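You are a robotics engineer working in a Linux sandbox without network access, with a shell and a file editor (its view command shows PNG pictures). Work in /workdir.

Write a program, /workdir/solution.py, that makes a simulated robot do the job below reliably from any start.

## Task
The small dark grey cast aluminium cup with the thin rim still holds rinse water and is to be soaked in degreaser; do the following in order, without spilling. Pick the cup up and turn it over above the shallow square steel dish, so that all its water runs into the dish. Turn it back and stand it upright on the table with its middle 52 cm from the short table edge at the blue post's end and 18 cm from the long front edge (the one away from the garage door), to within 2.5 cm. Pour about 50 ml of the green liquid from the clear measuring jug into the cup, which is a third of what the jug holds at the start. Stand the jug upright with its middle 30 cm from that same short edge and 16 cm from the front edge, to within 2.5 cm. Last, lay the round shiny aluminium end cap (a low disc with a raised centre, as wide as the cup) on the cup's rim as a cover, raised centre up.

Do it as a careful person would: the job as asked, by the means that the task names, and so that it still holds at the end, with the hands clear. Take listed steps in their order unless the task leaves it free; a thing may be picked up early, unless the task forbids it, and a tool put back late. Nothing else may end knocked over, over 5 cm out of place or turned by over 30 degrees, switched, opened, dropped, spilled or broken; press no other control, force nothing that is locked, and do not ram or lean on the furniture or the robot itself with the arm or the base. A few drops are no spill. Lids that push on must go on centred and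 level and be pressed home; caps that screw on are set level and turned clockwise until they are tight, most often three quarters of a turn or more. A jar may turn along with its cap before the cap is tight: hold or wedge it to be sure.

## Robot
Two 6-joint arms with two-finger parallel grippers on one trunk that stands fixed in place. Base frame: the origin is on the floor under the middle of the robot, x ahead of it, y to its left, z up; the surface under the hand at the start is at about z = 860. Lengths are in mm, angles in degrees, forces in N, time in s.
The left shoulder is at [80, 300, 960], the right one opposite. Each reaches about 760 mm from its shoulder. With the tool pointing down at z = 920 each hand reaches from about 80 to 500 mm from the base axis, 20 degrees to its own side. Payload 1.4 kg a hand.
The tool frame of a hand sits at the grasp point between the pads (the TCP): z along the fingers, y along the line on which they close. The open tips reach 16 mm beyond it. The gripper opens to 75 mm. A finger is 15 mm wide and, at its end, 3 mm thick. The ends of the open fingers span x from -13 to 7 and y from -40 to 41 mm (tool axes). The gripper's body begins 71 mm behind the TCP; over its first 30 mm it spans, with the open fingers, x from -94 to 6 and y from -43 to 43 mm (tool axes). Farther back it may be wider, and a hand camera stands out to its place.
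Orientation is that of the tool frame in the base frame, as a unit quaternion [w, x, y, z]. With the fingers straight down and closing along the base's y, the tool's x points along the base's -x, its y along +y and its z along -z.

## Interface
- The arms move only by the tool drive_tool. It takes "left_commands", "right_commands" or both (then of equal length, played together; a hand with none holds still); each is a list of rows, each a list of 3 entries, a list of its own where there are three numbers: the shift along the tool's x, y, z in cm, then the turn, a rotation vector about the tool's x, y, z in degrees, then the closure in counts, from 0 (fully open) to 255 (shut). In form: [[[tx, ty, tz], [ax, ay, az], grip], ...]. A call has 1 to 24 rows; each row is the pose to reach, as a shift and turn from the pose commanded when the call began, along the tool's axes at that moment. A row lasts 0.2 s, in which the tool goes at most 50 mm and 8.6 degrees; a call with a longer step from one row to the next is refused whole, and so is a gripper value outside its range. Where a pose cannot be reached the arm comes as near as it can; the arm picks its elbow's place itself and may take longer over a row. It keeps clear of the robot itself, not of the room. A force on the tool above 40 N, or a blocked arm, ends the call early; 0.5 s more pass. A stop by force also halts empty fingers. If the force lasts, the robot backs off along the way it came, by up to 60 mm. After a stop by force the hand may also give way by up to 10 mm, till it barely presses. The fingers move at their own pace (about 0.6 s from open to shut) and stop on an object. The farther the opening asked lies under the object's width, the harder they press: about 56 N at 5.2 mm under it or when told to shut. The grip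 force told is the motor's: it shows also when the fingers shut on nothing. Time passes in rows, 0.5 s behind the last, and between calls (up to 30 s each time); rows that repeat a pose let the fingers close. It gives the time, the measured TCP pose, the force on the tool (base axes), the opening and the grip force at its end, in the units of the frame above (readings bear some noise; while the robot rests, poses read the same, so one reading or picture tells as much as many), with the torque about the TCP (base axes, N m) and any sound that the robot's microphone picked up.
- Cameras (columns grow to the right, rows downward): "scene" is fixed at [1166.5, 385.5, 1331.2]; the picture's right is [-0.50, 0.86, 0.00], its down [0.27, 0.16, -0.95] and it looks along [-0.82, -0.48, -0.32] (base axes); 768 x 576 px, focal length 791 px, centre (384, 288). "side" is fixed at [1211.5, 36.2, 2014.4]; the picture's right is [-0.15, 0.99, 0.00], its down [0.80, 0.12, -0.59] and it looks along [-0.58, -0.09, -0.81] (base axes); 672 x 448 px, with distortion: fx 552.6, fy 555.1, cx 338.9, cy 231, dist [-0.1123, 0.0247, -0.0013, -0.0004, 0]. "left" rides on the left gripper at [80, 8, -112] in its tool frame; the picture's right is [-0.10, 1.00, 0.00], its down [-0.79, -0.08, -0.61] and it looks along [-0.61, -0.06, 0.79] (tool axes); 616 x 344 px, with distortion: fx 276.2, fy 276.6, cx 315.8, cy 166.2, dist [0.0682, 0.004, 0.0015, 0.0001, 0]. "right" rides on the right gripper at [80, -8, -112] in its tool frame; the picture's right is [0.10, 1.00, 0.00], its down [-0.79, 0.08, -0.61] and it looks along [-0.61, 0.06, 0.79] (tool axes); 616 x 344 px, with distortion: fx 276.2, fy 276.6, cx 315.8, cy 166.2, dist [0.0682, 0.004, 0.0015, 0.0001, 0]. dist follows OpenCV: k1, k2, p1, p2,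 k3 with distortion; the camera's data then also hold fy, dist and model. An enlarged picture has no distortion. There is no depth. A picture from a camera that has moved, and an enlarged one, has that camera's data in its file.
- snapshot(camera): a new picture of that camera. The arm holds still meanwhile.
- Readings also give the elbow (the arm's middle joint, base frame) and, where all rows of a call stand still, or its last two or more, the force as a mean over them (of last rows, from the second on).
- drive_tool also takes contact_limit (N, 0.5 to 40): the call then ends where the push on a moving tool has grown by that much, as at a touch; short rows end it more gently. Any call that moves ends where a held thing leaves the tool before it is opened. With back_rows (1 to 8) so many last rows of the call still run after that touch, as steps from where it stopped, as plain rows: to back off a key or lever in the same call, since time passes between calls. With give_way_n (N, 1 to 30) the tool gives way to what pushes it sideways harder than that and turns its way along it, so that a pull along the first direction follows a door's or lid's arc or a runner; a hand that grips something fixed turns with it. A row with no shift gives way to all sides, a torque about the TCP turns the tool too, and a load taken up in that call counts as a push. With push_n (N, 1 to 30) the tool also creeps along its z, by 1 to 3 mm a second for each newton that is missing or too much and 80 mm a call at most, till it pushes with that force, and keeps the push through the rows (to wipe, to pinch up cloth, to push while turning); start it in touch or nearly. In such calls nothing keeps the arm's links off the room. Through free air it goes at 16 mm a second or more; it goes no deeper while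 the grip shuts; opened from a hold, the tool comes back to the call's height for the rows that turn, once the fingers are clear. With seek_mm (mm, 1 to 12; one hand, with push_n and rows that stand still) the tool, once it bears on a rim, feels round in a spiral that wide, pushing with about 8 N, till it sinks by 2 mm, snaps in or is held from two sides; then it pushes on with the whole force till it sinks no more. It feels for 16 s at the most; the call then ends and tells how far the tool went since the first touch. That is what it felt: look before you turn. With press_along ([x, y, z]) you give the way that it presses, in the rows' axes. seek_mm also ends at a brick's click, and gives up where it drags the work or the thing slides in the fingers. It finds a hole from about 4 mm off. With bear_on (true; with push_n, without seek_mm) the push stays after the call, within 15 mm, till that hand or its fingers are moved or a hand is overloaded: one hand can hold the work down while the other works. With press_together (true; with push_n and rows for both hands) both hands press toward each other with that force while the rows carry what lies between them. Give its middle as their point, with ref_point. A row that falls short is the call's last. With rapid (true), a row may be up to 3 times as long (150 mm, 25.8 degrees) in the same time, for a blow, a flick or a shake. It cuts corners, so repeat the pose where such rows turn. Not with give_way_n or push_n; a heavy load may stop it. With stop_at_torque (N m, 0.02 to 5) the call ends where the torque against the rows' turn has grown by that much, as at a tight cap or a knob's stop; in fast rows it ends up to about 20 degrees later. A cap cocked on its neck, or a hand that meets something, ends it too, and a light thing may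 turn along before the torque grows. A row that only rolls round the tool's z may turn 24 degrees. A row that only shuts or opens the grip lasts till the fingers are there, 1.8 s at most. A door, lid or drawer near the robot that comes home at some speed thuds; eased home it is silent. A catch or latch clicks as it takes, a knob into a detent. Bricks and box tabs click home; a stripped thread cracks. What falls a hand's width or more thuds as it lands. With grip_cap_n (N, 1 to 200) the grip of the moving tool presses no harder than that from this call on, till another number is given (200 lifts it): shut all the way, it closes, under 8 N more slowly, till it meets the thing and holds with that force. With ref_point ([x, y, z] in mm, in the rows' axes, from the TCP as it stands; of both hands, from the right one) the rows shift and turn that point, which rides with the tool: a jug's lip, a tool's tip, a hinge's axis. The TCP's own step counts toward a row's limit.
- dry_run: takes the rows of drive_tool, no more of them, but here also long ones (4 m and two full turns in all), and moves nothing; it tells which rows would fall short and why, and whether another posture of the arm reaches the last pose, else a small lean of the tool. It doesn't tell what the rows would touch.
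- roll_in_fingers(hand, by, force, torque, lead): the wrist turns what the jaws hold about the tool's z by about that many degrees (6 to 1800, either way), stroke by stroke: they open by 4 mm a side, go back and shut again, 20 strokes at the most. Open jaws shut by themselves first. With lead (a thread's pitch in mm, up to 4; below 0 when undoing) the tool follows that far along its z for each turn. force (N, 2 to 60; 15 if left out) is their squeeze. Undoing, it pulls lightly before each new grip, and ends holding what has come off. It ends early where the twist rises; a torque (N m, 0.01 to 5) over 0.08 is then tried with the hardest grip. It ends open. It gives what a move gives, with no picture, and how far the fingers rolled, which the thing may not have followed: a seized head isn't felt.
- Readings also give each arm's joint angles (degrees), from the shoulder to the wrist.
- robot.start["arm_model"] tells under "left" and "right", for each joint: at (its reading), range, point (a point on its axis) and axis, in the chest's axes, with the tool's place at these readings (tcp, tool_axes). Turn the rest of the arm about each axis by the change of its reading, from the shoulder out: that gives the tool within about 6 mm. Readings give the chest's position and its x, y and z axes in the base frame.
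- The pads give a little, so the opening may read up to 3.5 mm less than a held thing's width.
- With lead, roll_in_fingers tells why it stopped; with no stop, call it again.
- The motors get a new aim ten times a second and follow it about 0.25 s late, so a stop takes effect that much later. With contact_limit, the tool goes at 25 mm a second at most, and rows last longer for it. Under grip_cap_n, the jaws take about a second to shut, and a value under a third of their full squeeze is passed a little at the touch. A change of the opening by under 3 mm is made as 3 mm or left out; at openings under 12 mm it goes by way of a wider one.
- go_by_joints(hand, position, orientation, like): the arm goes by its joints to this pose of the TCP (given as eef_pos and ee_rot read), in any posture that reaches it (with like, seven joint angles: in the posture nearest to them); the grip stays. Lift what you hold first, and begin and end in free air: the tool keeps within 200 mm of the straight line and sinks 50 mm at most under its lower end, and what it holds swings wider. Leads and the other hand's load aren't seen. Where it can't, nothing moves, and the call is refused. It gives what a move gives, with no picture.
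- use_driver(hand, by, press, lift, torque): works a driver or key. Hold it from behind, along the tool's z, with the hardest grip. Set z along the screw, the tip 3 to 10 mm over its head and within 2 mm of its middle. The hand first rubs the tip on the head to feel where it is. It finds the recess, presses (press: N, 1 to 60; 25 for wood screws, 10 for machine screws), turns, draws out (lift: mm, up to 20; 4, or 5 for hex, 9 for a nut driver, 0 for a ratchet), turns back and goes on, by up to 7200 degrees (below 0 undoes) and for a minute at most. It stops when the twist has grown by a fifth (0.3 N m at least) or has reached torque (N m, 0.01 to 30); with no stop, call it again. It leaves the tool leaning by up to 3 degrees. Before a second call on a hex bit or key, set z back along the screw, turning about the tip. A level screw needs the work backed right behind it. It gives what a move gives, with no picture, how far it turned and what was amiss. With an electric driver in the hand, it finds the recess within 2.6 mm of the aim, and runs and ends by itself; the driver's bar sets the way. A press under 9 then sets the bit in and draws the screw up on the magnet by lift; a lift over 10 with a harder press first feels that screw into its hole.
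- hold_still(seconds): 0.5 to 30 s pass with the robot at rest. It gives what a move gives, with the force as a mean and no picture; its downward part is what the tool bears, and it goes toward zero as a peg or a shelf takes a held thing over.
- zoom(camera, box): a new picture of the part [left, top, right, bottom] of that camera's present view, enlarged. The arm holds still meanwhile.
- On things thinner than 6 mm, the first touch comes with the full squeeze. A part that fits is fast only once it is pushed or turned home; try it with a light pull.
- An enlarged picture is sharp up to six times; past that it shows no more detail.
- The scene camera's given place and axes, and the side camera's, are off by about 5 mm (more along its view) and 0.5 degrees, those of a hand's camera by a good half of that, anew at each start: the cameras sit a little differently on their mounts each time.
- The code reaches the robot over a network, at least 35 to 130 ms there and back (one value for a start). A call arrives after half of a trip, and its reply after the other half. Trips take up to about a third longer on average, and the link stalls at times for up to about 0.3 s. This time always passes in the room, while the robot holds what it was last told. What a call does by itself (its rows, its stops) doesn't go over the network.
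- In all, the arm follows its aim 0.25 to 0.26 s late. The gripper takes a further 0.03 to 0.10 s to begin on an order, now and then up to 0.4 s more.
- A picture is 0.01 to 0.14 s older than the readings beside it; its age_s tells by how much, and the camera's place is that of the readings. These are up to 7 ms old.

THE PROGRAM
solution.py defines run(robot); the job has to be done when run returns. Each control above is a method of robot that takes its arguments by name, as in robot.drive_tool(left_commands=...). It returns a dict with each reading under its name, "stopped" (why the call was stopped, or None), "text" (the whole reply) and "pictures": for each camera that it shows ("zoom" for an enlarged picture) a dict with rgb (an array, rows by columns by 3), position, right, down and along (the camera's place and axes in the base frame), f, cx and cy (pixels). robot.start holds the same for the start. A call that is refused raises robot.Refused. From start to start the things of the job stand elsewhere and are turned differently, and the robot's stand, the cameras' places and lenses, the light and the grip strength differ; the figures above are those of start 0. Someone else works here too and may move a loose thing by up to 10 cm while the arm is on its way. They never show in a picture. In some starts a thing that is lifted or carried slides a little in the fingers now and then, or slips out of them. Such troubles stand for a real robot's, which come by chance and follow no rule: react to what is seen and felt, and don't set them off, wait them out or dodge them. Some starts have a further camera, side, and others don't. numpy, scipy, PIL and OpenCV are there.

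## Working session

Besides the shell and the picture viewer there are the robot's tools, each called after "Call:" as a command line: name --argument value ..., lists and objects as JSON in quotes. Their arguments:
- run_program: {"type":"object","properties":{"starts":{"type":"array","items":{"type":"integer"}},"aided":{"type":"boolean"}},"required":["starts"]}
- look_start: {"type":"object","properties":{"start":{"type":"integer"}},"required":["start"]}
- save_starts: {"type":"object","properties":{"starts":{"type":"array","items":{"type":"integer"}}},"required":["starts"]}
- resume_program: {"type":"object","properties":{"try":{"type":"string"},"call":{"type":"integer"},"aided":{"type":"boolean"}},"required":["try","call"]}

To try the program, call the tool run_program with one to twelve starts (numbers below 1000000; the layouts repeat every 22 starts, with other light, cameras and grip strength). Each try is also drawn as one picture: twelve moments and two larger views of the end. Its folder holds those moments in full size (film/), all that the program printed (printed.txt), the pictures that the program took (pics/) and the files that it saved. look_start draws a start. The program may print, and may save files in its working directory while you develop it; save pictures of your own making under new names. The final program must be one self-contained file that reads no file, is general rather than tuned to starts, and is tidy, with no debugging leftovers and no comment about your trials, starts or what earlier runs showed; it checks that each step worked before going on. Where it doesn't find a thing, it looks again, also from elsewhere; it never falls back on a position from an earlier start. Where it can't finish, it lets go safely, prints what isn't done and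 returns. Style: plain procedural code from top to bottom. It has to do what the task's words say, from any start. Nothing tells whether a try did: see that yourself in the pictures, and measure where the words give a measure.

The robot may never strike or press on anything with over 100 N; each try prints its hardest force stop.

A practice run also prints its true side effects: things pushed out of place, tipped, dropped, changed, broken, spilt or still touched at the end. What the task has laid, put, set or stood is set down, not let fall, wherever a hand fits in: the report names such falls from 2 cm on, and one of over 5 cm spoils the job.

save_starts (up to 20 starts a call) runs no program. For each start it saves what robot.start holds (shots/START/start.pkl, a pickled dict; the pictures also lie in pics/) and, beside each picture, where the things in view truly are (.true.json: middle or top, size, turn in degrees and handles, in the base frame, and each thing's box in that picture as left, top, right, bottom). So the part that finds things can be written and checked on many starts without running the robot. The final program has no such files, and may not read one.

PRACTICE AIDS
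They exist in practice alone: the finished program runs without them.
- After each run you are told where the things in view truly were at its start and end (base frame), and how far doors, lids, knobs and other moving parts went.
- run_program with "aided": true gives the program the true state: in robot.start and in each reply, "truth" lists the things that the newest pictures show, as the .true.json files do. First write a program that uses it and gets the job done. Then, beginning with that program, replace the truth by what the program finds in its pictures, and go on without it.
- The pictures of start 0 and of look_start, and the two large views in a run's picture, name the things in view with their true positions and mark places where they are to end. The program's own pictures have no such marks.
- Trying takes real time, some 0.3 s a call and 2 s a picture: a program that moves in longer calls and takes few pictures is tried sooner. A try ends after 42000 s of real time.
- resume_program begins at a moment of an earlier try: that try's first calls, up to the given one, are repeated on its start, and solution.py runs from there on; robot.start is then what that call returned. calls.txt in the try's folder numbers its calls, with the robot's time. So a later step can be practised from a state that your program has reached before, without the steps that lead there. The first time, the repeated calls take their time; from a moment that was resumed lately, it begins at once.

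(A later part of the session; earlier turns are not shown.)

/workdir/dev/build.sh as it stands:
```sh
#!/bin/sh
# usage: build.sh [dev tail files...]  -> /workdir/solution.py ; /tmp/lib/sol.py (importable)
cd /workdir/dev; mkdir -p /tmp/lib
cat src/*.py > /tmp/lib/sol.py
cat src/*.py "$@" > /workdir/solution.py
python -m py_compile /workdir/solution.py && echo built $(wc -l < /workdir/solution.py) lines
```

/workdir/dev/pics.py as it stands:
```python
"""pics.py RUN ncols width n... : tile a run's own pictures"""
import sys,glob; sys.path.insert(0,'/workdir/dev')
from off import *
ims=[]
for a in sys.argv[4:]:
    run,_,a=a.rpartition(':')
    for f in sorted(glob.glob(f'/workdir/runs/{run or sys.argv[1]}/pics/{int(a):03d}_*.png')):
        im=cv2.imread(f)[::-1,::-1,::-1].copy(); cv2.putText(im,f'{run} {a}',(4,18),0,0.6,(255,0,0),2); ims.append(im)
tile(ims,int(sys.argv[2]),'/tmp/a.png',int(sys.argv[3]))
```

```bash
cd /workdir/dev; cat hooks.py x7.py off.py j_chain.py; cat show.py | head -60; python pics.py 045_start169 3 640 192 195 199 325 330 336 340 308 318
```

```text
# ======== development hooks
import pickle, copy
LOG=[]; TRUTH={}
NAMES=dict(cup='cast filter bowl',dish='square weighing dish',jug='measuring jug',cap='round bearing end cap',tab='table front strip')
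class Tap:
    def __init__(s,robot): s.robot=robot; s.start=robot.start; s.Refused=robot.Refused; s.n=0; s.see(robot.start)
    def see(s,r):
        for t in r.get('truth') or []: TRUTH[t['name']]=t
    def __getattr__(s,k):
        def call(**kw):
            r=getattr(s.robot,k)(**kw); s.n+=1; s.see(r)
            if r.get('heard'): say('heard',r['heard'])
            if r.get('stopped'): say('stopped',r['stopped'])
            return r
        return call
OUT=open('dev.txt','w')
def say(*a):
    f=lambda v: str(np.round(v,1).tolist()) if isinstance(v,np.ndarray) else f'{v:.2f}' if isinstance(v,(float,np.floating)) else str(v)
    print(f"[{link['robot'].n} {link['readings'].get('time_s')}]",*map(f,a),file=OUT,flush=True)
def tpose(n):
    t=TRUTH[NAMES[n]]; p=np.array(t['centre'],float); p[2]-=HEIGHT[n]/2; yaw=t['yaw']+(180 if n=='jug' else 0)
    if n=='jug': p+=15*level(float(yaw))
    return p,about(Z,yaw)
def snap_state(): return copy.deepcopy(dict(arms=arms,belief=belief,headings=headings,progress=progress,truth=TRUTH,readings={k:v for k,v in link['readings'].items() if k not in('pictures','text','truth','arm_model')}))
_shoot=shoot
def shoot(hand,box=None):
    k=_shoot(hand,box); import sys
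    LOG.append(dict(shot={a:b for a,b in k.items() if a!='fields'},box=box,state=snap_state(),call=link['robot'].n,tag='/'.join(sys._getframe(i).f_code.co_name for i in (3,2,1))))
    k['index']=len(LOG)-1
    return k
_fit=fit
def fit(shot,shape,pose,doubt,*a,**kw):
    r=_fit(shot,shape,pose,doubt,*a,**kw)
    if 'index' in shot: LOG[shot['index']].setdefault('fits',[]).append((shape.__name__,compose(inverse(eye_pose(shot)),r[0]),r[1],r[2]))
    say(' fit',shot.get('index'),shape.__name__[:-8],'at',r[0][0],'moved',r[0][0]-pose[0],turn_vector(r[0][1]@pose[1].T),'q',r[1],'seen',r[2])
    return r
def extra(cam,centre,radius,tag):
    pics=link['robot'].start['pictures']
    if cam not in pics: return
    c=pics[cam]; P,R=camera_pose(c); v=(centre-P)@R; uv=pixels(c,v); s=radius*c['f']/v[2]; size=c['rgb'].shape[1::-1]
    lo,hi=np.clip(uv-s,0,size),np.clip(uv+s,0,size)
    if (hi-lo).min()<12: return
    p=link['robot'].zoom(camera=cam,box=[int(x) for x in (*lo,*hi)])['pictures']['zoom']
    LOG.append(dict(shot=p,box=1,state=snap_state(),call=link['robot'].n,tag=tag+cam))
def status(hand,tag=''):
    r=link['readings']; a=aimed_pose(hand); t=true_pose(hand)
    say(tag,hand,'tcp',t[0],'err',t[0]-a[0],turn_vector(t[1]@a[1].T),'slack',arms[hand]['slack'],'F',r[hand+'_contact_force'],'T',r[hand+'_ft_torque'],'open',opening(hand),r[hand+'_finger_force'])
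    if arms[hand]['load']:
        n,seat=arms[hand]['load']; p=compose(t,seat); say('     ',n,'est',p[0],'tilt',tilt_of(p[1]),'truth',{k:v for k,v in TRUTH.get(NAMES[n],{}).items() if k not in('name','size')},'est centre',p[0]+p[1]@[-15*(n=='jug'),0,HEIGHT[n]/2])
def dump():
    log=[dict(e,shot=dict(e['shot'],rgb=cv2.imencode('.jpg',e['shot']['rgb'][...,::-1],[cv2.IMWRITE_JPEG_QUALITY,96])[1].tobytes())) for e in LOG]
    pickle.dump(dict(log=log,start=link['robot'].start,truth=TRUTH),open('log.pkl','wb'))
def revive(robot,run,index):
    D=pickle.load(open(f'/workdir/runs/{run}/log.pkl','rb')); st=D['log'][index]['state']
    t=Tap(robot); t.start=D['start']; t.n=D['log'][index]['call']; link.update(robot=t,readings=st['readings'])
    arms.update(st['arms']); belief.update(st['belief']); headings.update(st['headings']); progress.update(st['progress']); TRUTH.update(st['truth'])
def tr(n):
    t=TRUTH[NAMES[n]]; say('   true',n,*[t.get(k) for k in('centre','yaw','tilt','handles')])
def tsurvey(hands=HANDS):
    for h in HANDS: rise(h)
    for n in SOLIDS:
        if NAMES[n] not in TRUTH: link['robot'].snapshot(camera='right')
        p,R=tpose(n); forget(n,p); headings[n]=azimuth_of(R[:,0])
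    t=TRUTH[NAMES['tab']]['top']; forget('corner',np.array([t[0]-135,t[1]+790]))
    for h in hands:
        shots=[]
        for v in [(0,320,250,30),(32,350,250,30),(0,220,200,14)]:
            travel(h,polar_pose(h,*v)); shots.append(shoot(h))
        square_up_roughly(shots); learn_mount(shots)
        for k in shots: square_up(k)
        say(h,errors_of(h))
def inhand(h,n,tag):
    link['robot'].snapshot(camera=h)
    t=TRUTH[NAMES[n]]; p,R=true_pose(h); est=compose((p,R),arms[h]['load'][1]) if arms[h]['load'] else None
    say(tag,'open',opening(h),'tilt',t.get('tilt'),'est',tilt_of(est[1]) if est else '', 'centre in tool',R.T@(np.array(t['centre'])-p),'handle',R.T@(np.array(t['handles'][0])-p) if 'handles' in t else '','z',t['centre'][2],'yaw',t['yaw'])

def report():
    if NAMES['tab'] in TRUTH: say('corner',foot_of('corner')[:2]-(np.array(TRUTH[NAMES['tab']]['top'][:2])+[-135,790]),*[f"{n} {(foot_of(n)-tpose(n)[0])[:2].round(1)}" for n in headings])
def st(h,tag):
    r=link['readings']; a=aimed_pose(h); t=true_pose(h); o=[]
    if arms[h]['load']:
        n,seat=arms[h]['load']; p=compose(t,seat); o=[n,'at',p[0],'tilt',tilt_of(p[1])]
        if NAMES[n] in TRUTH: T=TRUTH[NAMES[n]]; o+=['true',T.get('tilt'),'cerr',p[0]+p[1]@[-15*(n=='jug'),0,HEIGHT[n]/2]-T['centre']]
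    say(tag,h,'err',t[0]-a[0],'F',np.array(r[h+'_contact_force']),'open',opening(h),*o)
def wrap(name,after=None,before=None):
    f=globals()[name]
    def g(*a,**k):
        if before: before(*a)
        try: r=f(*a,**k)
        except Trouble as e: say('TROUBLE in',name,e); raise
        if after: after(r,*a)
        return r
    g.__name__=name; globals()[name]=g
wrap('tip',lambda r,h,w,t,p: st(h,f'tip {t}'))
wrap('tip_briskly',lambda r,h,w,t: (st(h,f'brisk {max(t):.2f}'),extra('scene',foot_of('cup' if h=='left' else 'dish')+40*Z,130,'poured')),lambda h,w,t: st(h,'brink'))
wrap('measure_liquid',lambda r,h: say('MEASURED',r))
wrap('cap_offset',lambda r,c: say('OFFSET',r,'true',np.array(TRUTH[NAMES['cap']]['centre'])-TRUTH[NAMES['cup']]['centre'] if TRUTH else ''))
wrap('travel',lambda r,h,*a: arms[h]['load'] and st(h,'carried'))
wrap('pick_up',lambda r,h,n,d: st(h,'picked'),lambda h,n,d: say('PICK',n))
wrap('let_go',None,lambda h: st(h,'let go'))
wrap('search',None,lambda h,n,*a: say('SEARCH',n))
wrap('recover',None,lambda: say('RECOVER'))
for n in ('survey','empty_cup','stand','dose','cover_cup'): wrap(n,lambda r,*a,n=n: (say('DONE',n,*a),report()))
_run=run
def run(robot):
    try:
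        _run(Tap(robot))
        if len(headings)==4: extra('scene',foot_of('jug')+30*Z,80,'jug'); extra('scene',foot_of('cup')+30*Z,80,'cup'); extra('side',foot_of('cup')+30*Z,350,'end')
    finally: dump()
"""offline helpers: replay logged pictures through the solution's perception"""
import sys,pickle,time; sys.path[:0]=['/tmp/lib','/workdir/dev']
import sol; from sol import *
from tile import tile
np.set_printoptions(suppress=True,linewidth=200,precision=2)
NAMES=dict(cup='cast filter bowl',dish='square weighing dish',jug='measuring jug',cap='round bearing end cap',tab='table front strip')
class Fake:
    def __init__(s,start): s.start=start
def tpose(T,n):
    t=T[NAMES[n]]; p=np.array(t['centre'],float); p[2]=860; yaw=t['yaw']+(180 if n=='jug' else 0)
    if n=='jug': p+=15*level(float(yaw))
    return p,about(Z,yaw)
def tcorner(T): t=T[NAMES['tab']]['top']; return np.array([t[0]-135,t[1]+790])
def old(run,s):
    D=pickle.load(open(f'/workdir/runs/{run}_start{s}/log.pkl','rb')); set_up(Fake(D['start'])); out=[]
    for l in D['log']:
        if l['cam'] in HANDS:
            h=l['cam']; out.append(dict(l['pic'],hand=h,tool=compose(camera_pose(l['pic']),inverse(arms[h]['mount'])),opening=l['read'][h+'_opening'],fields={},**{'other arm':(np.zeros((0,3)),np.zeros(0))},tag=l['tag'],box=l['box']))
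    return D,out
def drawn(shot,items,scale=1,mask=False):
    im=shot['rgb'].copy()
    if mask: im[open_view(shot)<0.5,2]=160
    im=cv2.resize(im,None,fx=scale,fy=scale,interpolation=cv2.INTER_CUBIC)
    for shape,pose in items:
        L=shape(compose(inverse(pose),eye_pose(shot))[0])
        for u,v in project(shot,pose[0]+L[:,:3]@pose[1].T)*scale:
            if abs(u)<1e4 and abs(v)<1e4: cv2.circle(im,(int(u),int(v)),1,(255,0,0),-1)
    return im
import sys
which=sys.argv[1]
if which=='old': sys.path.insert(0,'/tmp/old'); import sol
from show import *
import glob,copy
A=[]
for p in sorted(glob.glob('/workdir/runs/03*/log.pkl')+glob.glob('/workdir/runs/029*/log.pkl')):
    run=p.split('/')[-2]; L=loadlog(run)['log']; chain=None; out=[]
    for w,e in zip(L,L[1:]):
        st=e['state']
        if not st['arms']['left']['load']: chain=None; continue
        if not ('check_seat' in e['tag'] and e['box']): continue
        T=st['truth'].get(NAMES['jug'])
        if not T or 'handles' not in T: continue
        wide=restore(w); close=restore(copy.deepcopy(e))
        if chain: arms['left'].update(chain)
        sol.look=lambda h: wide; sol.enlarge=lambda *a: close
        ok=check_seat('left'); chain={k:arms['left'][k] for k in('load','firm seat')}
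        pose=held_pose('left'); v=pose[1].T@(np.array(T['handles'][0])-T['centre'])
        spin=np.degrees(np.arctan2(v[1],-v[0])); tilt=np.degrees(np.arctan2(v[2],-v[0]))-5.5
        A.append((run,ok,tilt_of(pose[1]),T['tilt'],spin,tilt,*inverse(chain['load'][1])[0]))
        out.append(f"{'' if ok else 'X'}{tilt_of(pose[1]):.0f}:{spin:.0f}/{tilt:.1f}")
    print(run,*out,flush=True)
    pickle.dump(A,open(f'/tmp/chain_{which}.pkl','wb'))
"""show.py RUN [ncols width sel...] : list or tile logged pictures with their fits"""
from off import *
def restore(e):
    st=e['state']; arms.clear(); arms.update(st['arms']); belief.update(st['belief']); headings.clear(); headings.update(st['headings']); link['readings']=st['readings']; progress.clear(); progress.update(st.get('progress',{}))
    return {'other arm':(np.zeros((0,3)),np.zeros(0)),**e['shot'],'fields':{}}
def loadlog(run):
    D=pickle.load(open(f'/workdir/runs/{run}/log.pkl','rb'))
    for e in D['log']:
        if isinstance(e['shot']['rgb'],bytes): e['shot']['rgb']=cv2.imdecode(np.frombuffer(e['shot']['rgb'],np.uint8),1)[...,::-1].copy()
    return D
if __name__=='__main__':
    L=loadlog(sys.argv[1])['log']
    if len(sys.argv)==2: print(' '.join(f"{i}:{e['tag']}" for i,e in enumerate(L))); sys.exit()
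    ims=[]
    for a in sys.argv[4:]:
        run,_,a=a.rpartition(':'); LL=loadlog(run)['log'] if run else L
        for i,e in enumerate(LL):
            if a==str(i) or (not a[0].isdigit() and a in e['tag']) or ('-' in a and a[0].isdigit() and int(a.split('-')[0])<=i<=int(a.split('-')[1])):
                k=restore(e); im=k['rgb'].copy()
                if 'hand' in k:
                    im=drawn(k,[(getattr(sol,f[0]),compose(eye_pose(k),f[1])) for f in e.get('fits',[]) if hasattr(sol,f[0])])[::-1,::-1].copy()
                cv2.putText(im,f"{i} {e['tag'][-28:]}",(4,18),0,0.6,(255,0,0),2); ims.append(im)
    tile(ims,int(sys.argv[2]),'/tmp/a.png',int(sys.argv[3]))
```

View /tmp/a.png

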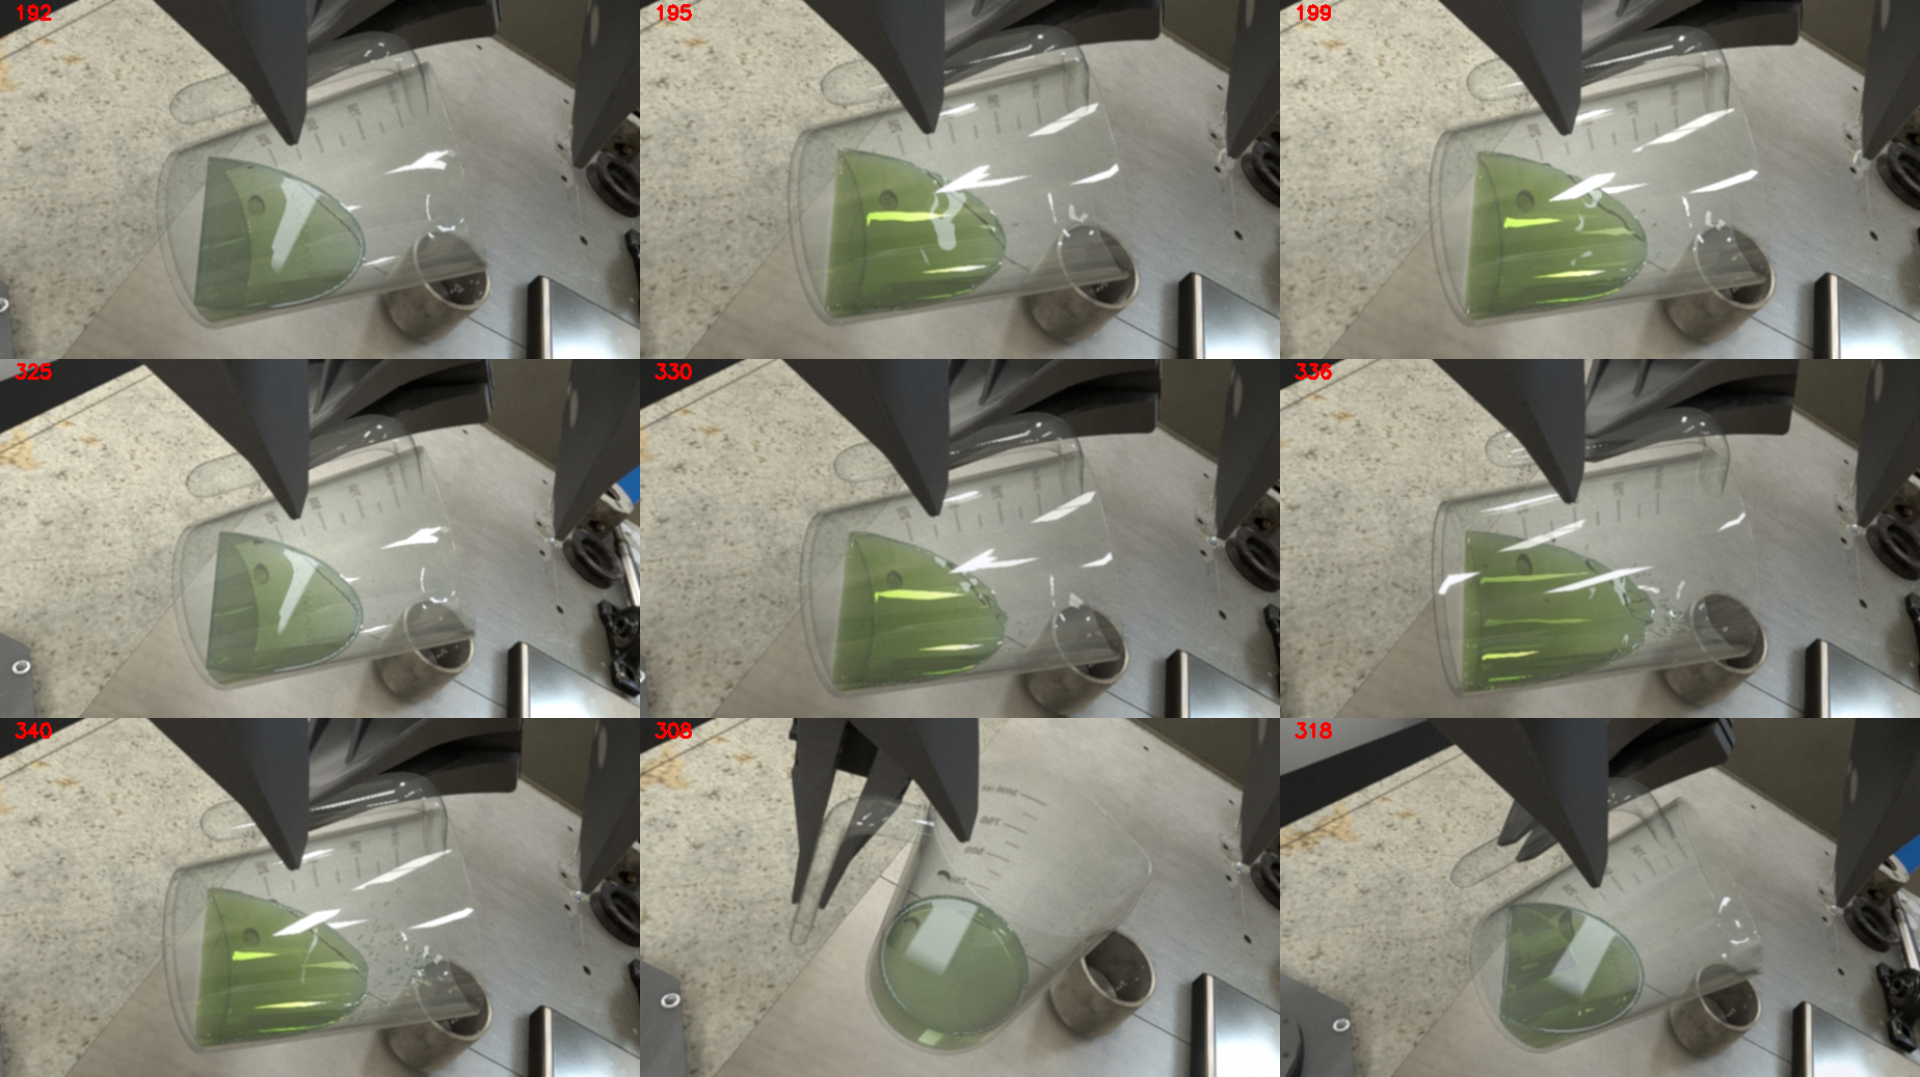

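```bash
cd /workdir/dev; cat ../runs/045_start167/printed.txt; ls ../runs/045_start167/pics/*.png | xargs -n1 basename | head -70| tr '\n' ' '; sed -n 35,100p ../runs/045_start167/calls.txt | tr '\n' ';'
```

```text
Trouble: the right arm stopped: stopped in row 7 (right hand): the held thing left the tool; the commanded pose is now the measured one.
Done. The cup holds about 52 ml.
000_left.png 000_right.png 000_scene.png 000_side.png 005_left.png 007_left.png 010_left.png 012_left.png 015_right.png 017_right.png 019_right.png 022_right.png 024_left.png 025_zoom.png 030_right.png 031_zoom.png 034_right.png 035_zoom.png 038_right.png 039_zoom.png 044_right.png 045_zoom.png 051_right.png 052_zoom.png 059_right.png 060_zoom.png 062_right.png 063_zoom.png 070_right.png 071_zoom.png 084_left.png 085_zoom.png 089_right.png 090_zoom.png 093_right.png 094_zoom.png 096_right.png 097_zoom.png 101_right.png 102_zoom.png 105_right.png 106_zoom.png 112_right.png 113_zoom.png 115_right.png 116_zoom.png 122_right.png 123_zoom.png 130_left.png 131_zoom.png 132_right.png 133_zoom.png 145_right.png 146_zoom.png 159_right.png 160_zoom.png 165_right.png 166_zoom.png 175_right.png 176_zoom.png 180_right.png 181_zoom.png 183_right.png 184_zoom.png 186_right.png 187_zoom.png 190_left.png 191_zoom.png 201_left.png 202_zoom.png 35 51.7 s snapshot;36 51.8 s zoom;37 53.7 s drive_tool;38 54.7 s drive_tool;39 55.7 s drive_tool;40 56.7 s drive_tool;41 56.8 s snapshot;42 56.9 s zoom;43 58.8 s drive_tool;44 59.8 s drive_tool;45 60.8 s drive_tool;46 61.8 s drive_tool;47 62.8 s drive_tool;48 62.8 s snapshot;49 62.9 s zoom;50 64.4 s drive_tool;51 64.5 s snapshot;52 64.8 s zoom;53 66.8 s drive_tool;54 68.0 s drive_tool;55 69.0 s drive_tool;56 70.0 s drive_tool;57 71.0 s drive_tool;58 71.0 s snapshot;59 71.3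 s zoom;60 78.5 s drive_tool;61 80.9 s drive_tool;62 82.7 s drive_tool;63 84.3 s drive_tool;64 86.3 s drive_tool;65 87.7 s drive_tool;66 88.7 s drive_tool;67 92.3 s drive_tool;68 96.0 s drive_tool;69 96.1 s snapshot;70 96.2 s zoom;71 99.4 s drive_tool;72 103.2 s drive_tool;73 103.2 s snapshot;74 103.4 s zoom;75 106.6 s drive_tool;76 106.6 s snapshot;77 106.7 s zoom;78 110.4 s drive_tool;79 110.5 s snapshot;80 110.6 s zoom;81 112.0 s drive_tool;82 114.8 s drive_tool;83 115.0 s snapshot;84 115.1 s zoom;85 117.3 s drive_tool;86 118.3 s drive_tool;87 118.3 s snapshot;88 118.4 s zoom;89 120.4 s drive_tool;90 121.3 s drive_tool;91 122.3 s drive_tool;92 123.3 s drive_tool;93 123.4 s snapshot;94 123.5 s zoom;95 125.0 s drive_tool;96 125.1 s snapshot;97 125.3 s zoom;98 127.4 s drive_tool;99 128.7 s drive_tool;100 129.7 s drive_tool;xargs: basename: terminated by signal 13
```

View /workdir/runs/045_start167/film.png

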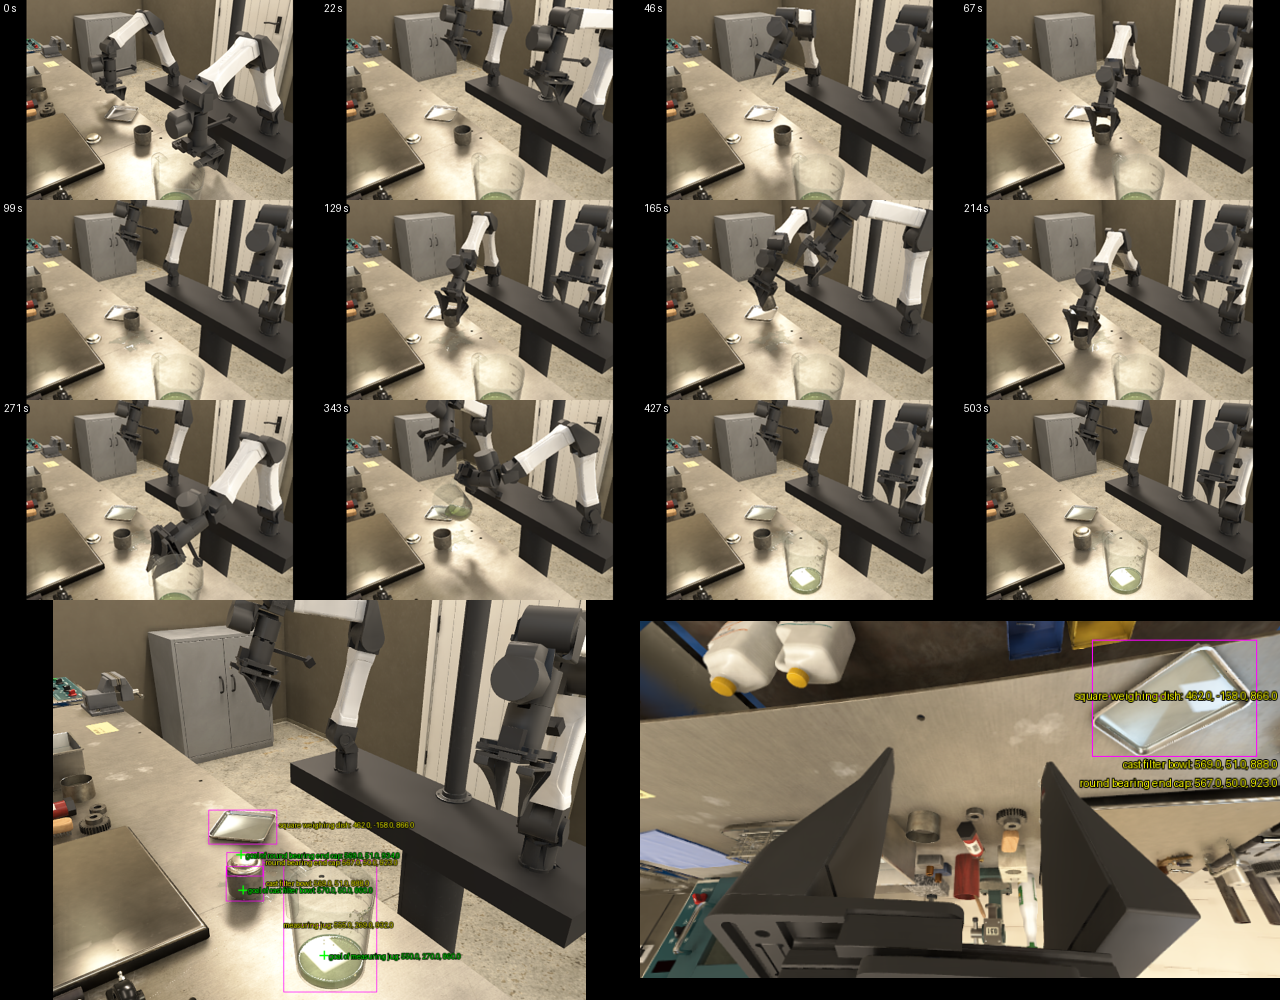

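```bash
cd /workdir/dev; python pics.py 045_start167 3 640 70 71 89 90 93 94 96 97 101
```

```text
(no output)
```

View /tmp/a.png

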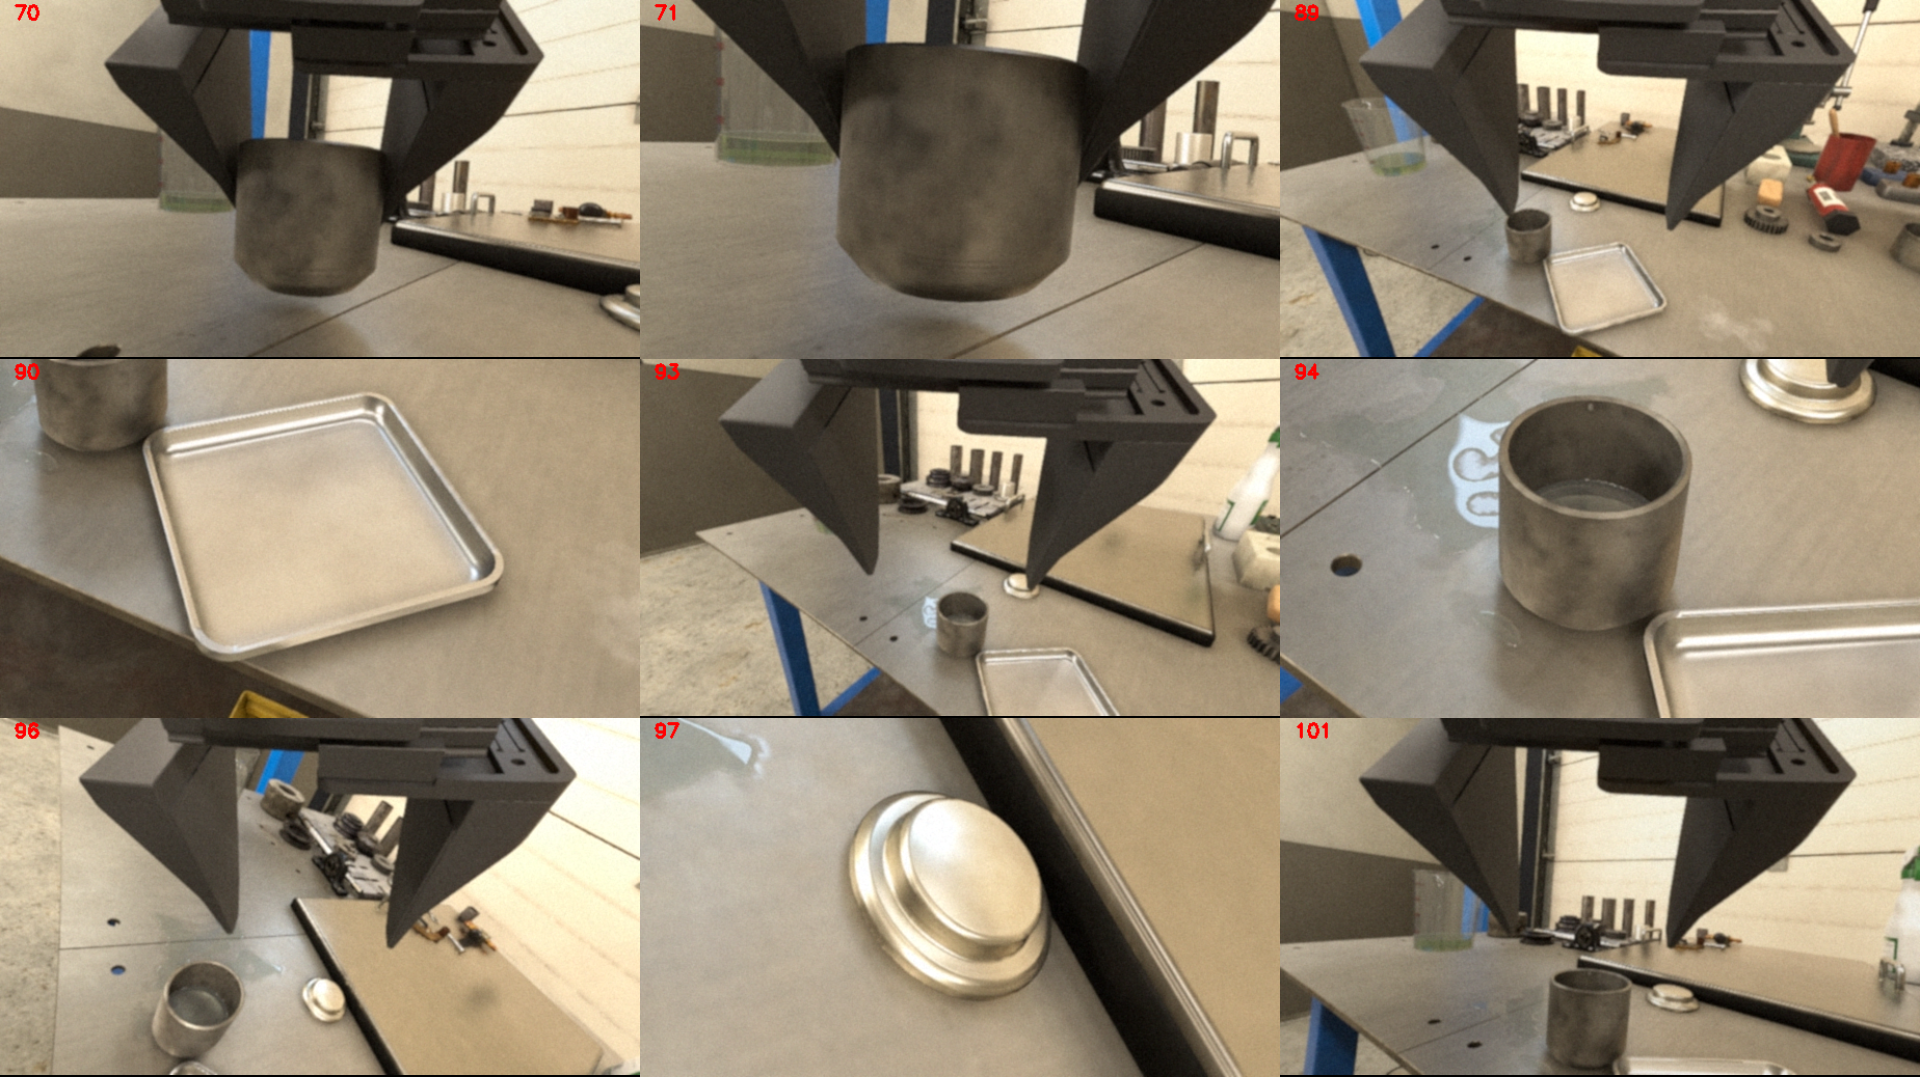

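```bash
cd /workdir/dev; ./build.sh hooks.py x7.py
```

```text
built 1861 lines
```

Call:
run_program --starts '[167,169]' --aided true

```text
start 167: the program ran to its end; ended at 474 s after 321 calls; force stops 0; side effects: none; picture: runs/047_start167/film.png
truly, at the start (base frame, mm): cast filter bowl middle [498.0, 72.0, 888.0], turned -5.0 degrees; square weighing dish middle [463.0, -155.0, 866.0], turned 43.0 degrees; table front strip top [525.0, -220.0, 860.0], turned -90.0 degrees; measuring jug middle [595.0, 372.0, 932.0], turned -90.0 degrees; round bearing end cap middle [640.0, -50.0, 868.0], turned -90.0 degrees; set-screw shaft collar middle [700.0, -430.0, 867.0], turned -90.0 degrees; steel spur gear middle [725.0, -355.0, 874.0], turned -90.0 degrees; tin with rust-guard oil middle [715.0, -545.0, 882.0], turned -90.0 degrees; dark v-belt sheave middle [804.0, 352.0, 872.0], turned -90.0 degrees; scrubbing brush middle [815.0, -365.0, 877.0], turned -8.0 degrees; bearing inner ring middle [821.0, 213.0, 892.0], turned to 0.0 degrees (shut 0.0, open 360.0); black pillow block bearing middle [823.0, 213.0, 893.0], turned -90.0 degrees; push-type grease gun middle [822.0, -455.0, 879.0], turned 2.0 degrees; split coupling cover middle [810.0, 476.0, 892.0], turned -90.0 degrees
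truly, at the end (base frame, mm): cast filter bowl middle [569.0, 49.0, 888.0], turned -15.0 degrees; square weighing dish middle [463.0, -155.0, 866.0], turned 43.0 degrees; table front strip top [525.0, -220.0, 860.0], turned -90.0 degrees; measuring jug middle [552.0, 257.0, 932.0], turned -87.0 degrees; round bearing end cap middle [568.0, 47.0, 923.0], turned -80.0 degrees
truly, parts that move: bearing inner ring turns from 0 (shut) to 360 (open) degrees: 0 at the start, 0 to 0 on the way, 0 at the end; long puller jaw turns from -4 (shut) to 45 (open) degrees: -0 at the start, -0 to -0 on the way, -0 at the end; short puller jaw turns from -4 (shut) to 45 (open) degrees: -0 at the start, -0 to -0 on the way, -0 at the end; puller forcing screw turns from 0 (shut) to 6912 (open) degrees: 1440 at the start, 1440 to 1440 on the way, 1440 at the end
Trouble: the right arm stopped: stopped in row 6 (right hand): the held thing left the tool; the commanded pose is now the measured one.
Done. The cup holds about 57 ml.

start 169: the program ran to its end; ended at 912 s after 529 calls; force stops 0; side effects: none; picture: runs/047_start169/film.png
truly, at the start (base frame, mm): cast filter bowl middle [508.0, -45.0, 888.0], turned 52.0 degrees; square weighing dish middle [467.0, -282.0, 866.0], turned -40.0 degrees; table front strip top [525.0, -320.0, 860.0], turned -90.0 degrees; measuring jug middle [641.0, 194.0, 932.0], turned -90.0 degrees; round bearing end cap middle [640.0, -150.0, 868.0], turned -90.0 degrees; dark v-belt sheave middle [804.0, 252.0, 872.0], turned -90.0 degrees; split coupling cover middle [810.0, 376.0, 892.0], turned -90.0 degrees; steel spur gear middle [725.0, -455.0, 874.0], turned -90.0 degrees
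truly, at the end (base frame, mm): cast filter bowl middle [574.0, -52.0, 888.0], turned 48.0 degrees; square weighing dish middle [467.0, -282.0, 866.0], turned -40.0 degrees; table front strip top [525.0, -320.0, 860.0], turned -90.0 degrees; measuring jug middle [653.0, 163.0, 932.0], turned -73.0 degrees; round bearing end cap middle [640.0, -150.0, 868.0], turned -90.0 degrees
truly, parts that move: bearing inner ring turns from 0 (shut) to 360 (open) degrees: 0 at the start, 0 to 0 on the way, 0 at the end; long puller jaw turns from -4 (shut) to 45 (open) degrees: -0 at the start, -0 to -0 on the way, -0 at the end; short puller jaw turns from -4 (shut) to 45 (open) degrees: -0 at the start, -0 to -0 on the way, -0 at the end; puller forcing screw turns from 0 (shut) to 6912 (open) degrees: 1440 at the start, 1440 to 1440 on the way, 1440 at the end
Trouble: the jug does not sit well in the fingers.
Trouble: the jug does not sit well in the fingers.
Trouble: the jug does not sit well in the fingers.
Trouble: the jug has not come up well with the fingers.
Not done: pouring the degreaser, standing the jug at its place, covering the cup, bringing the hands clear.
```

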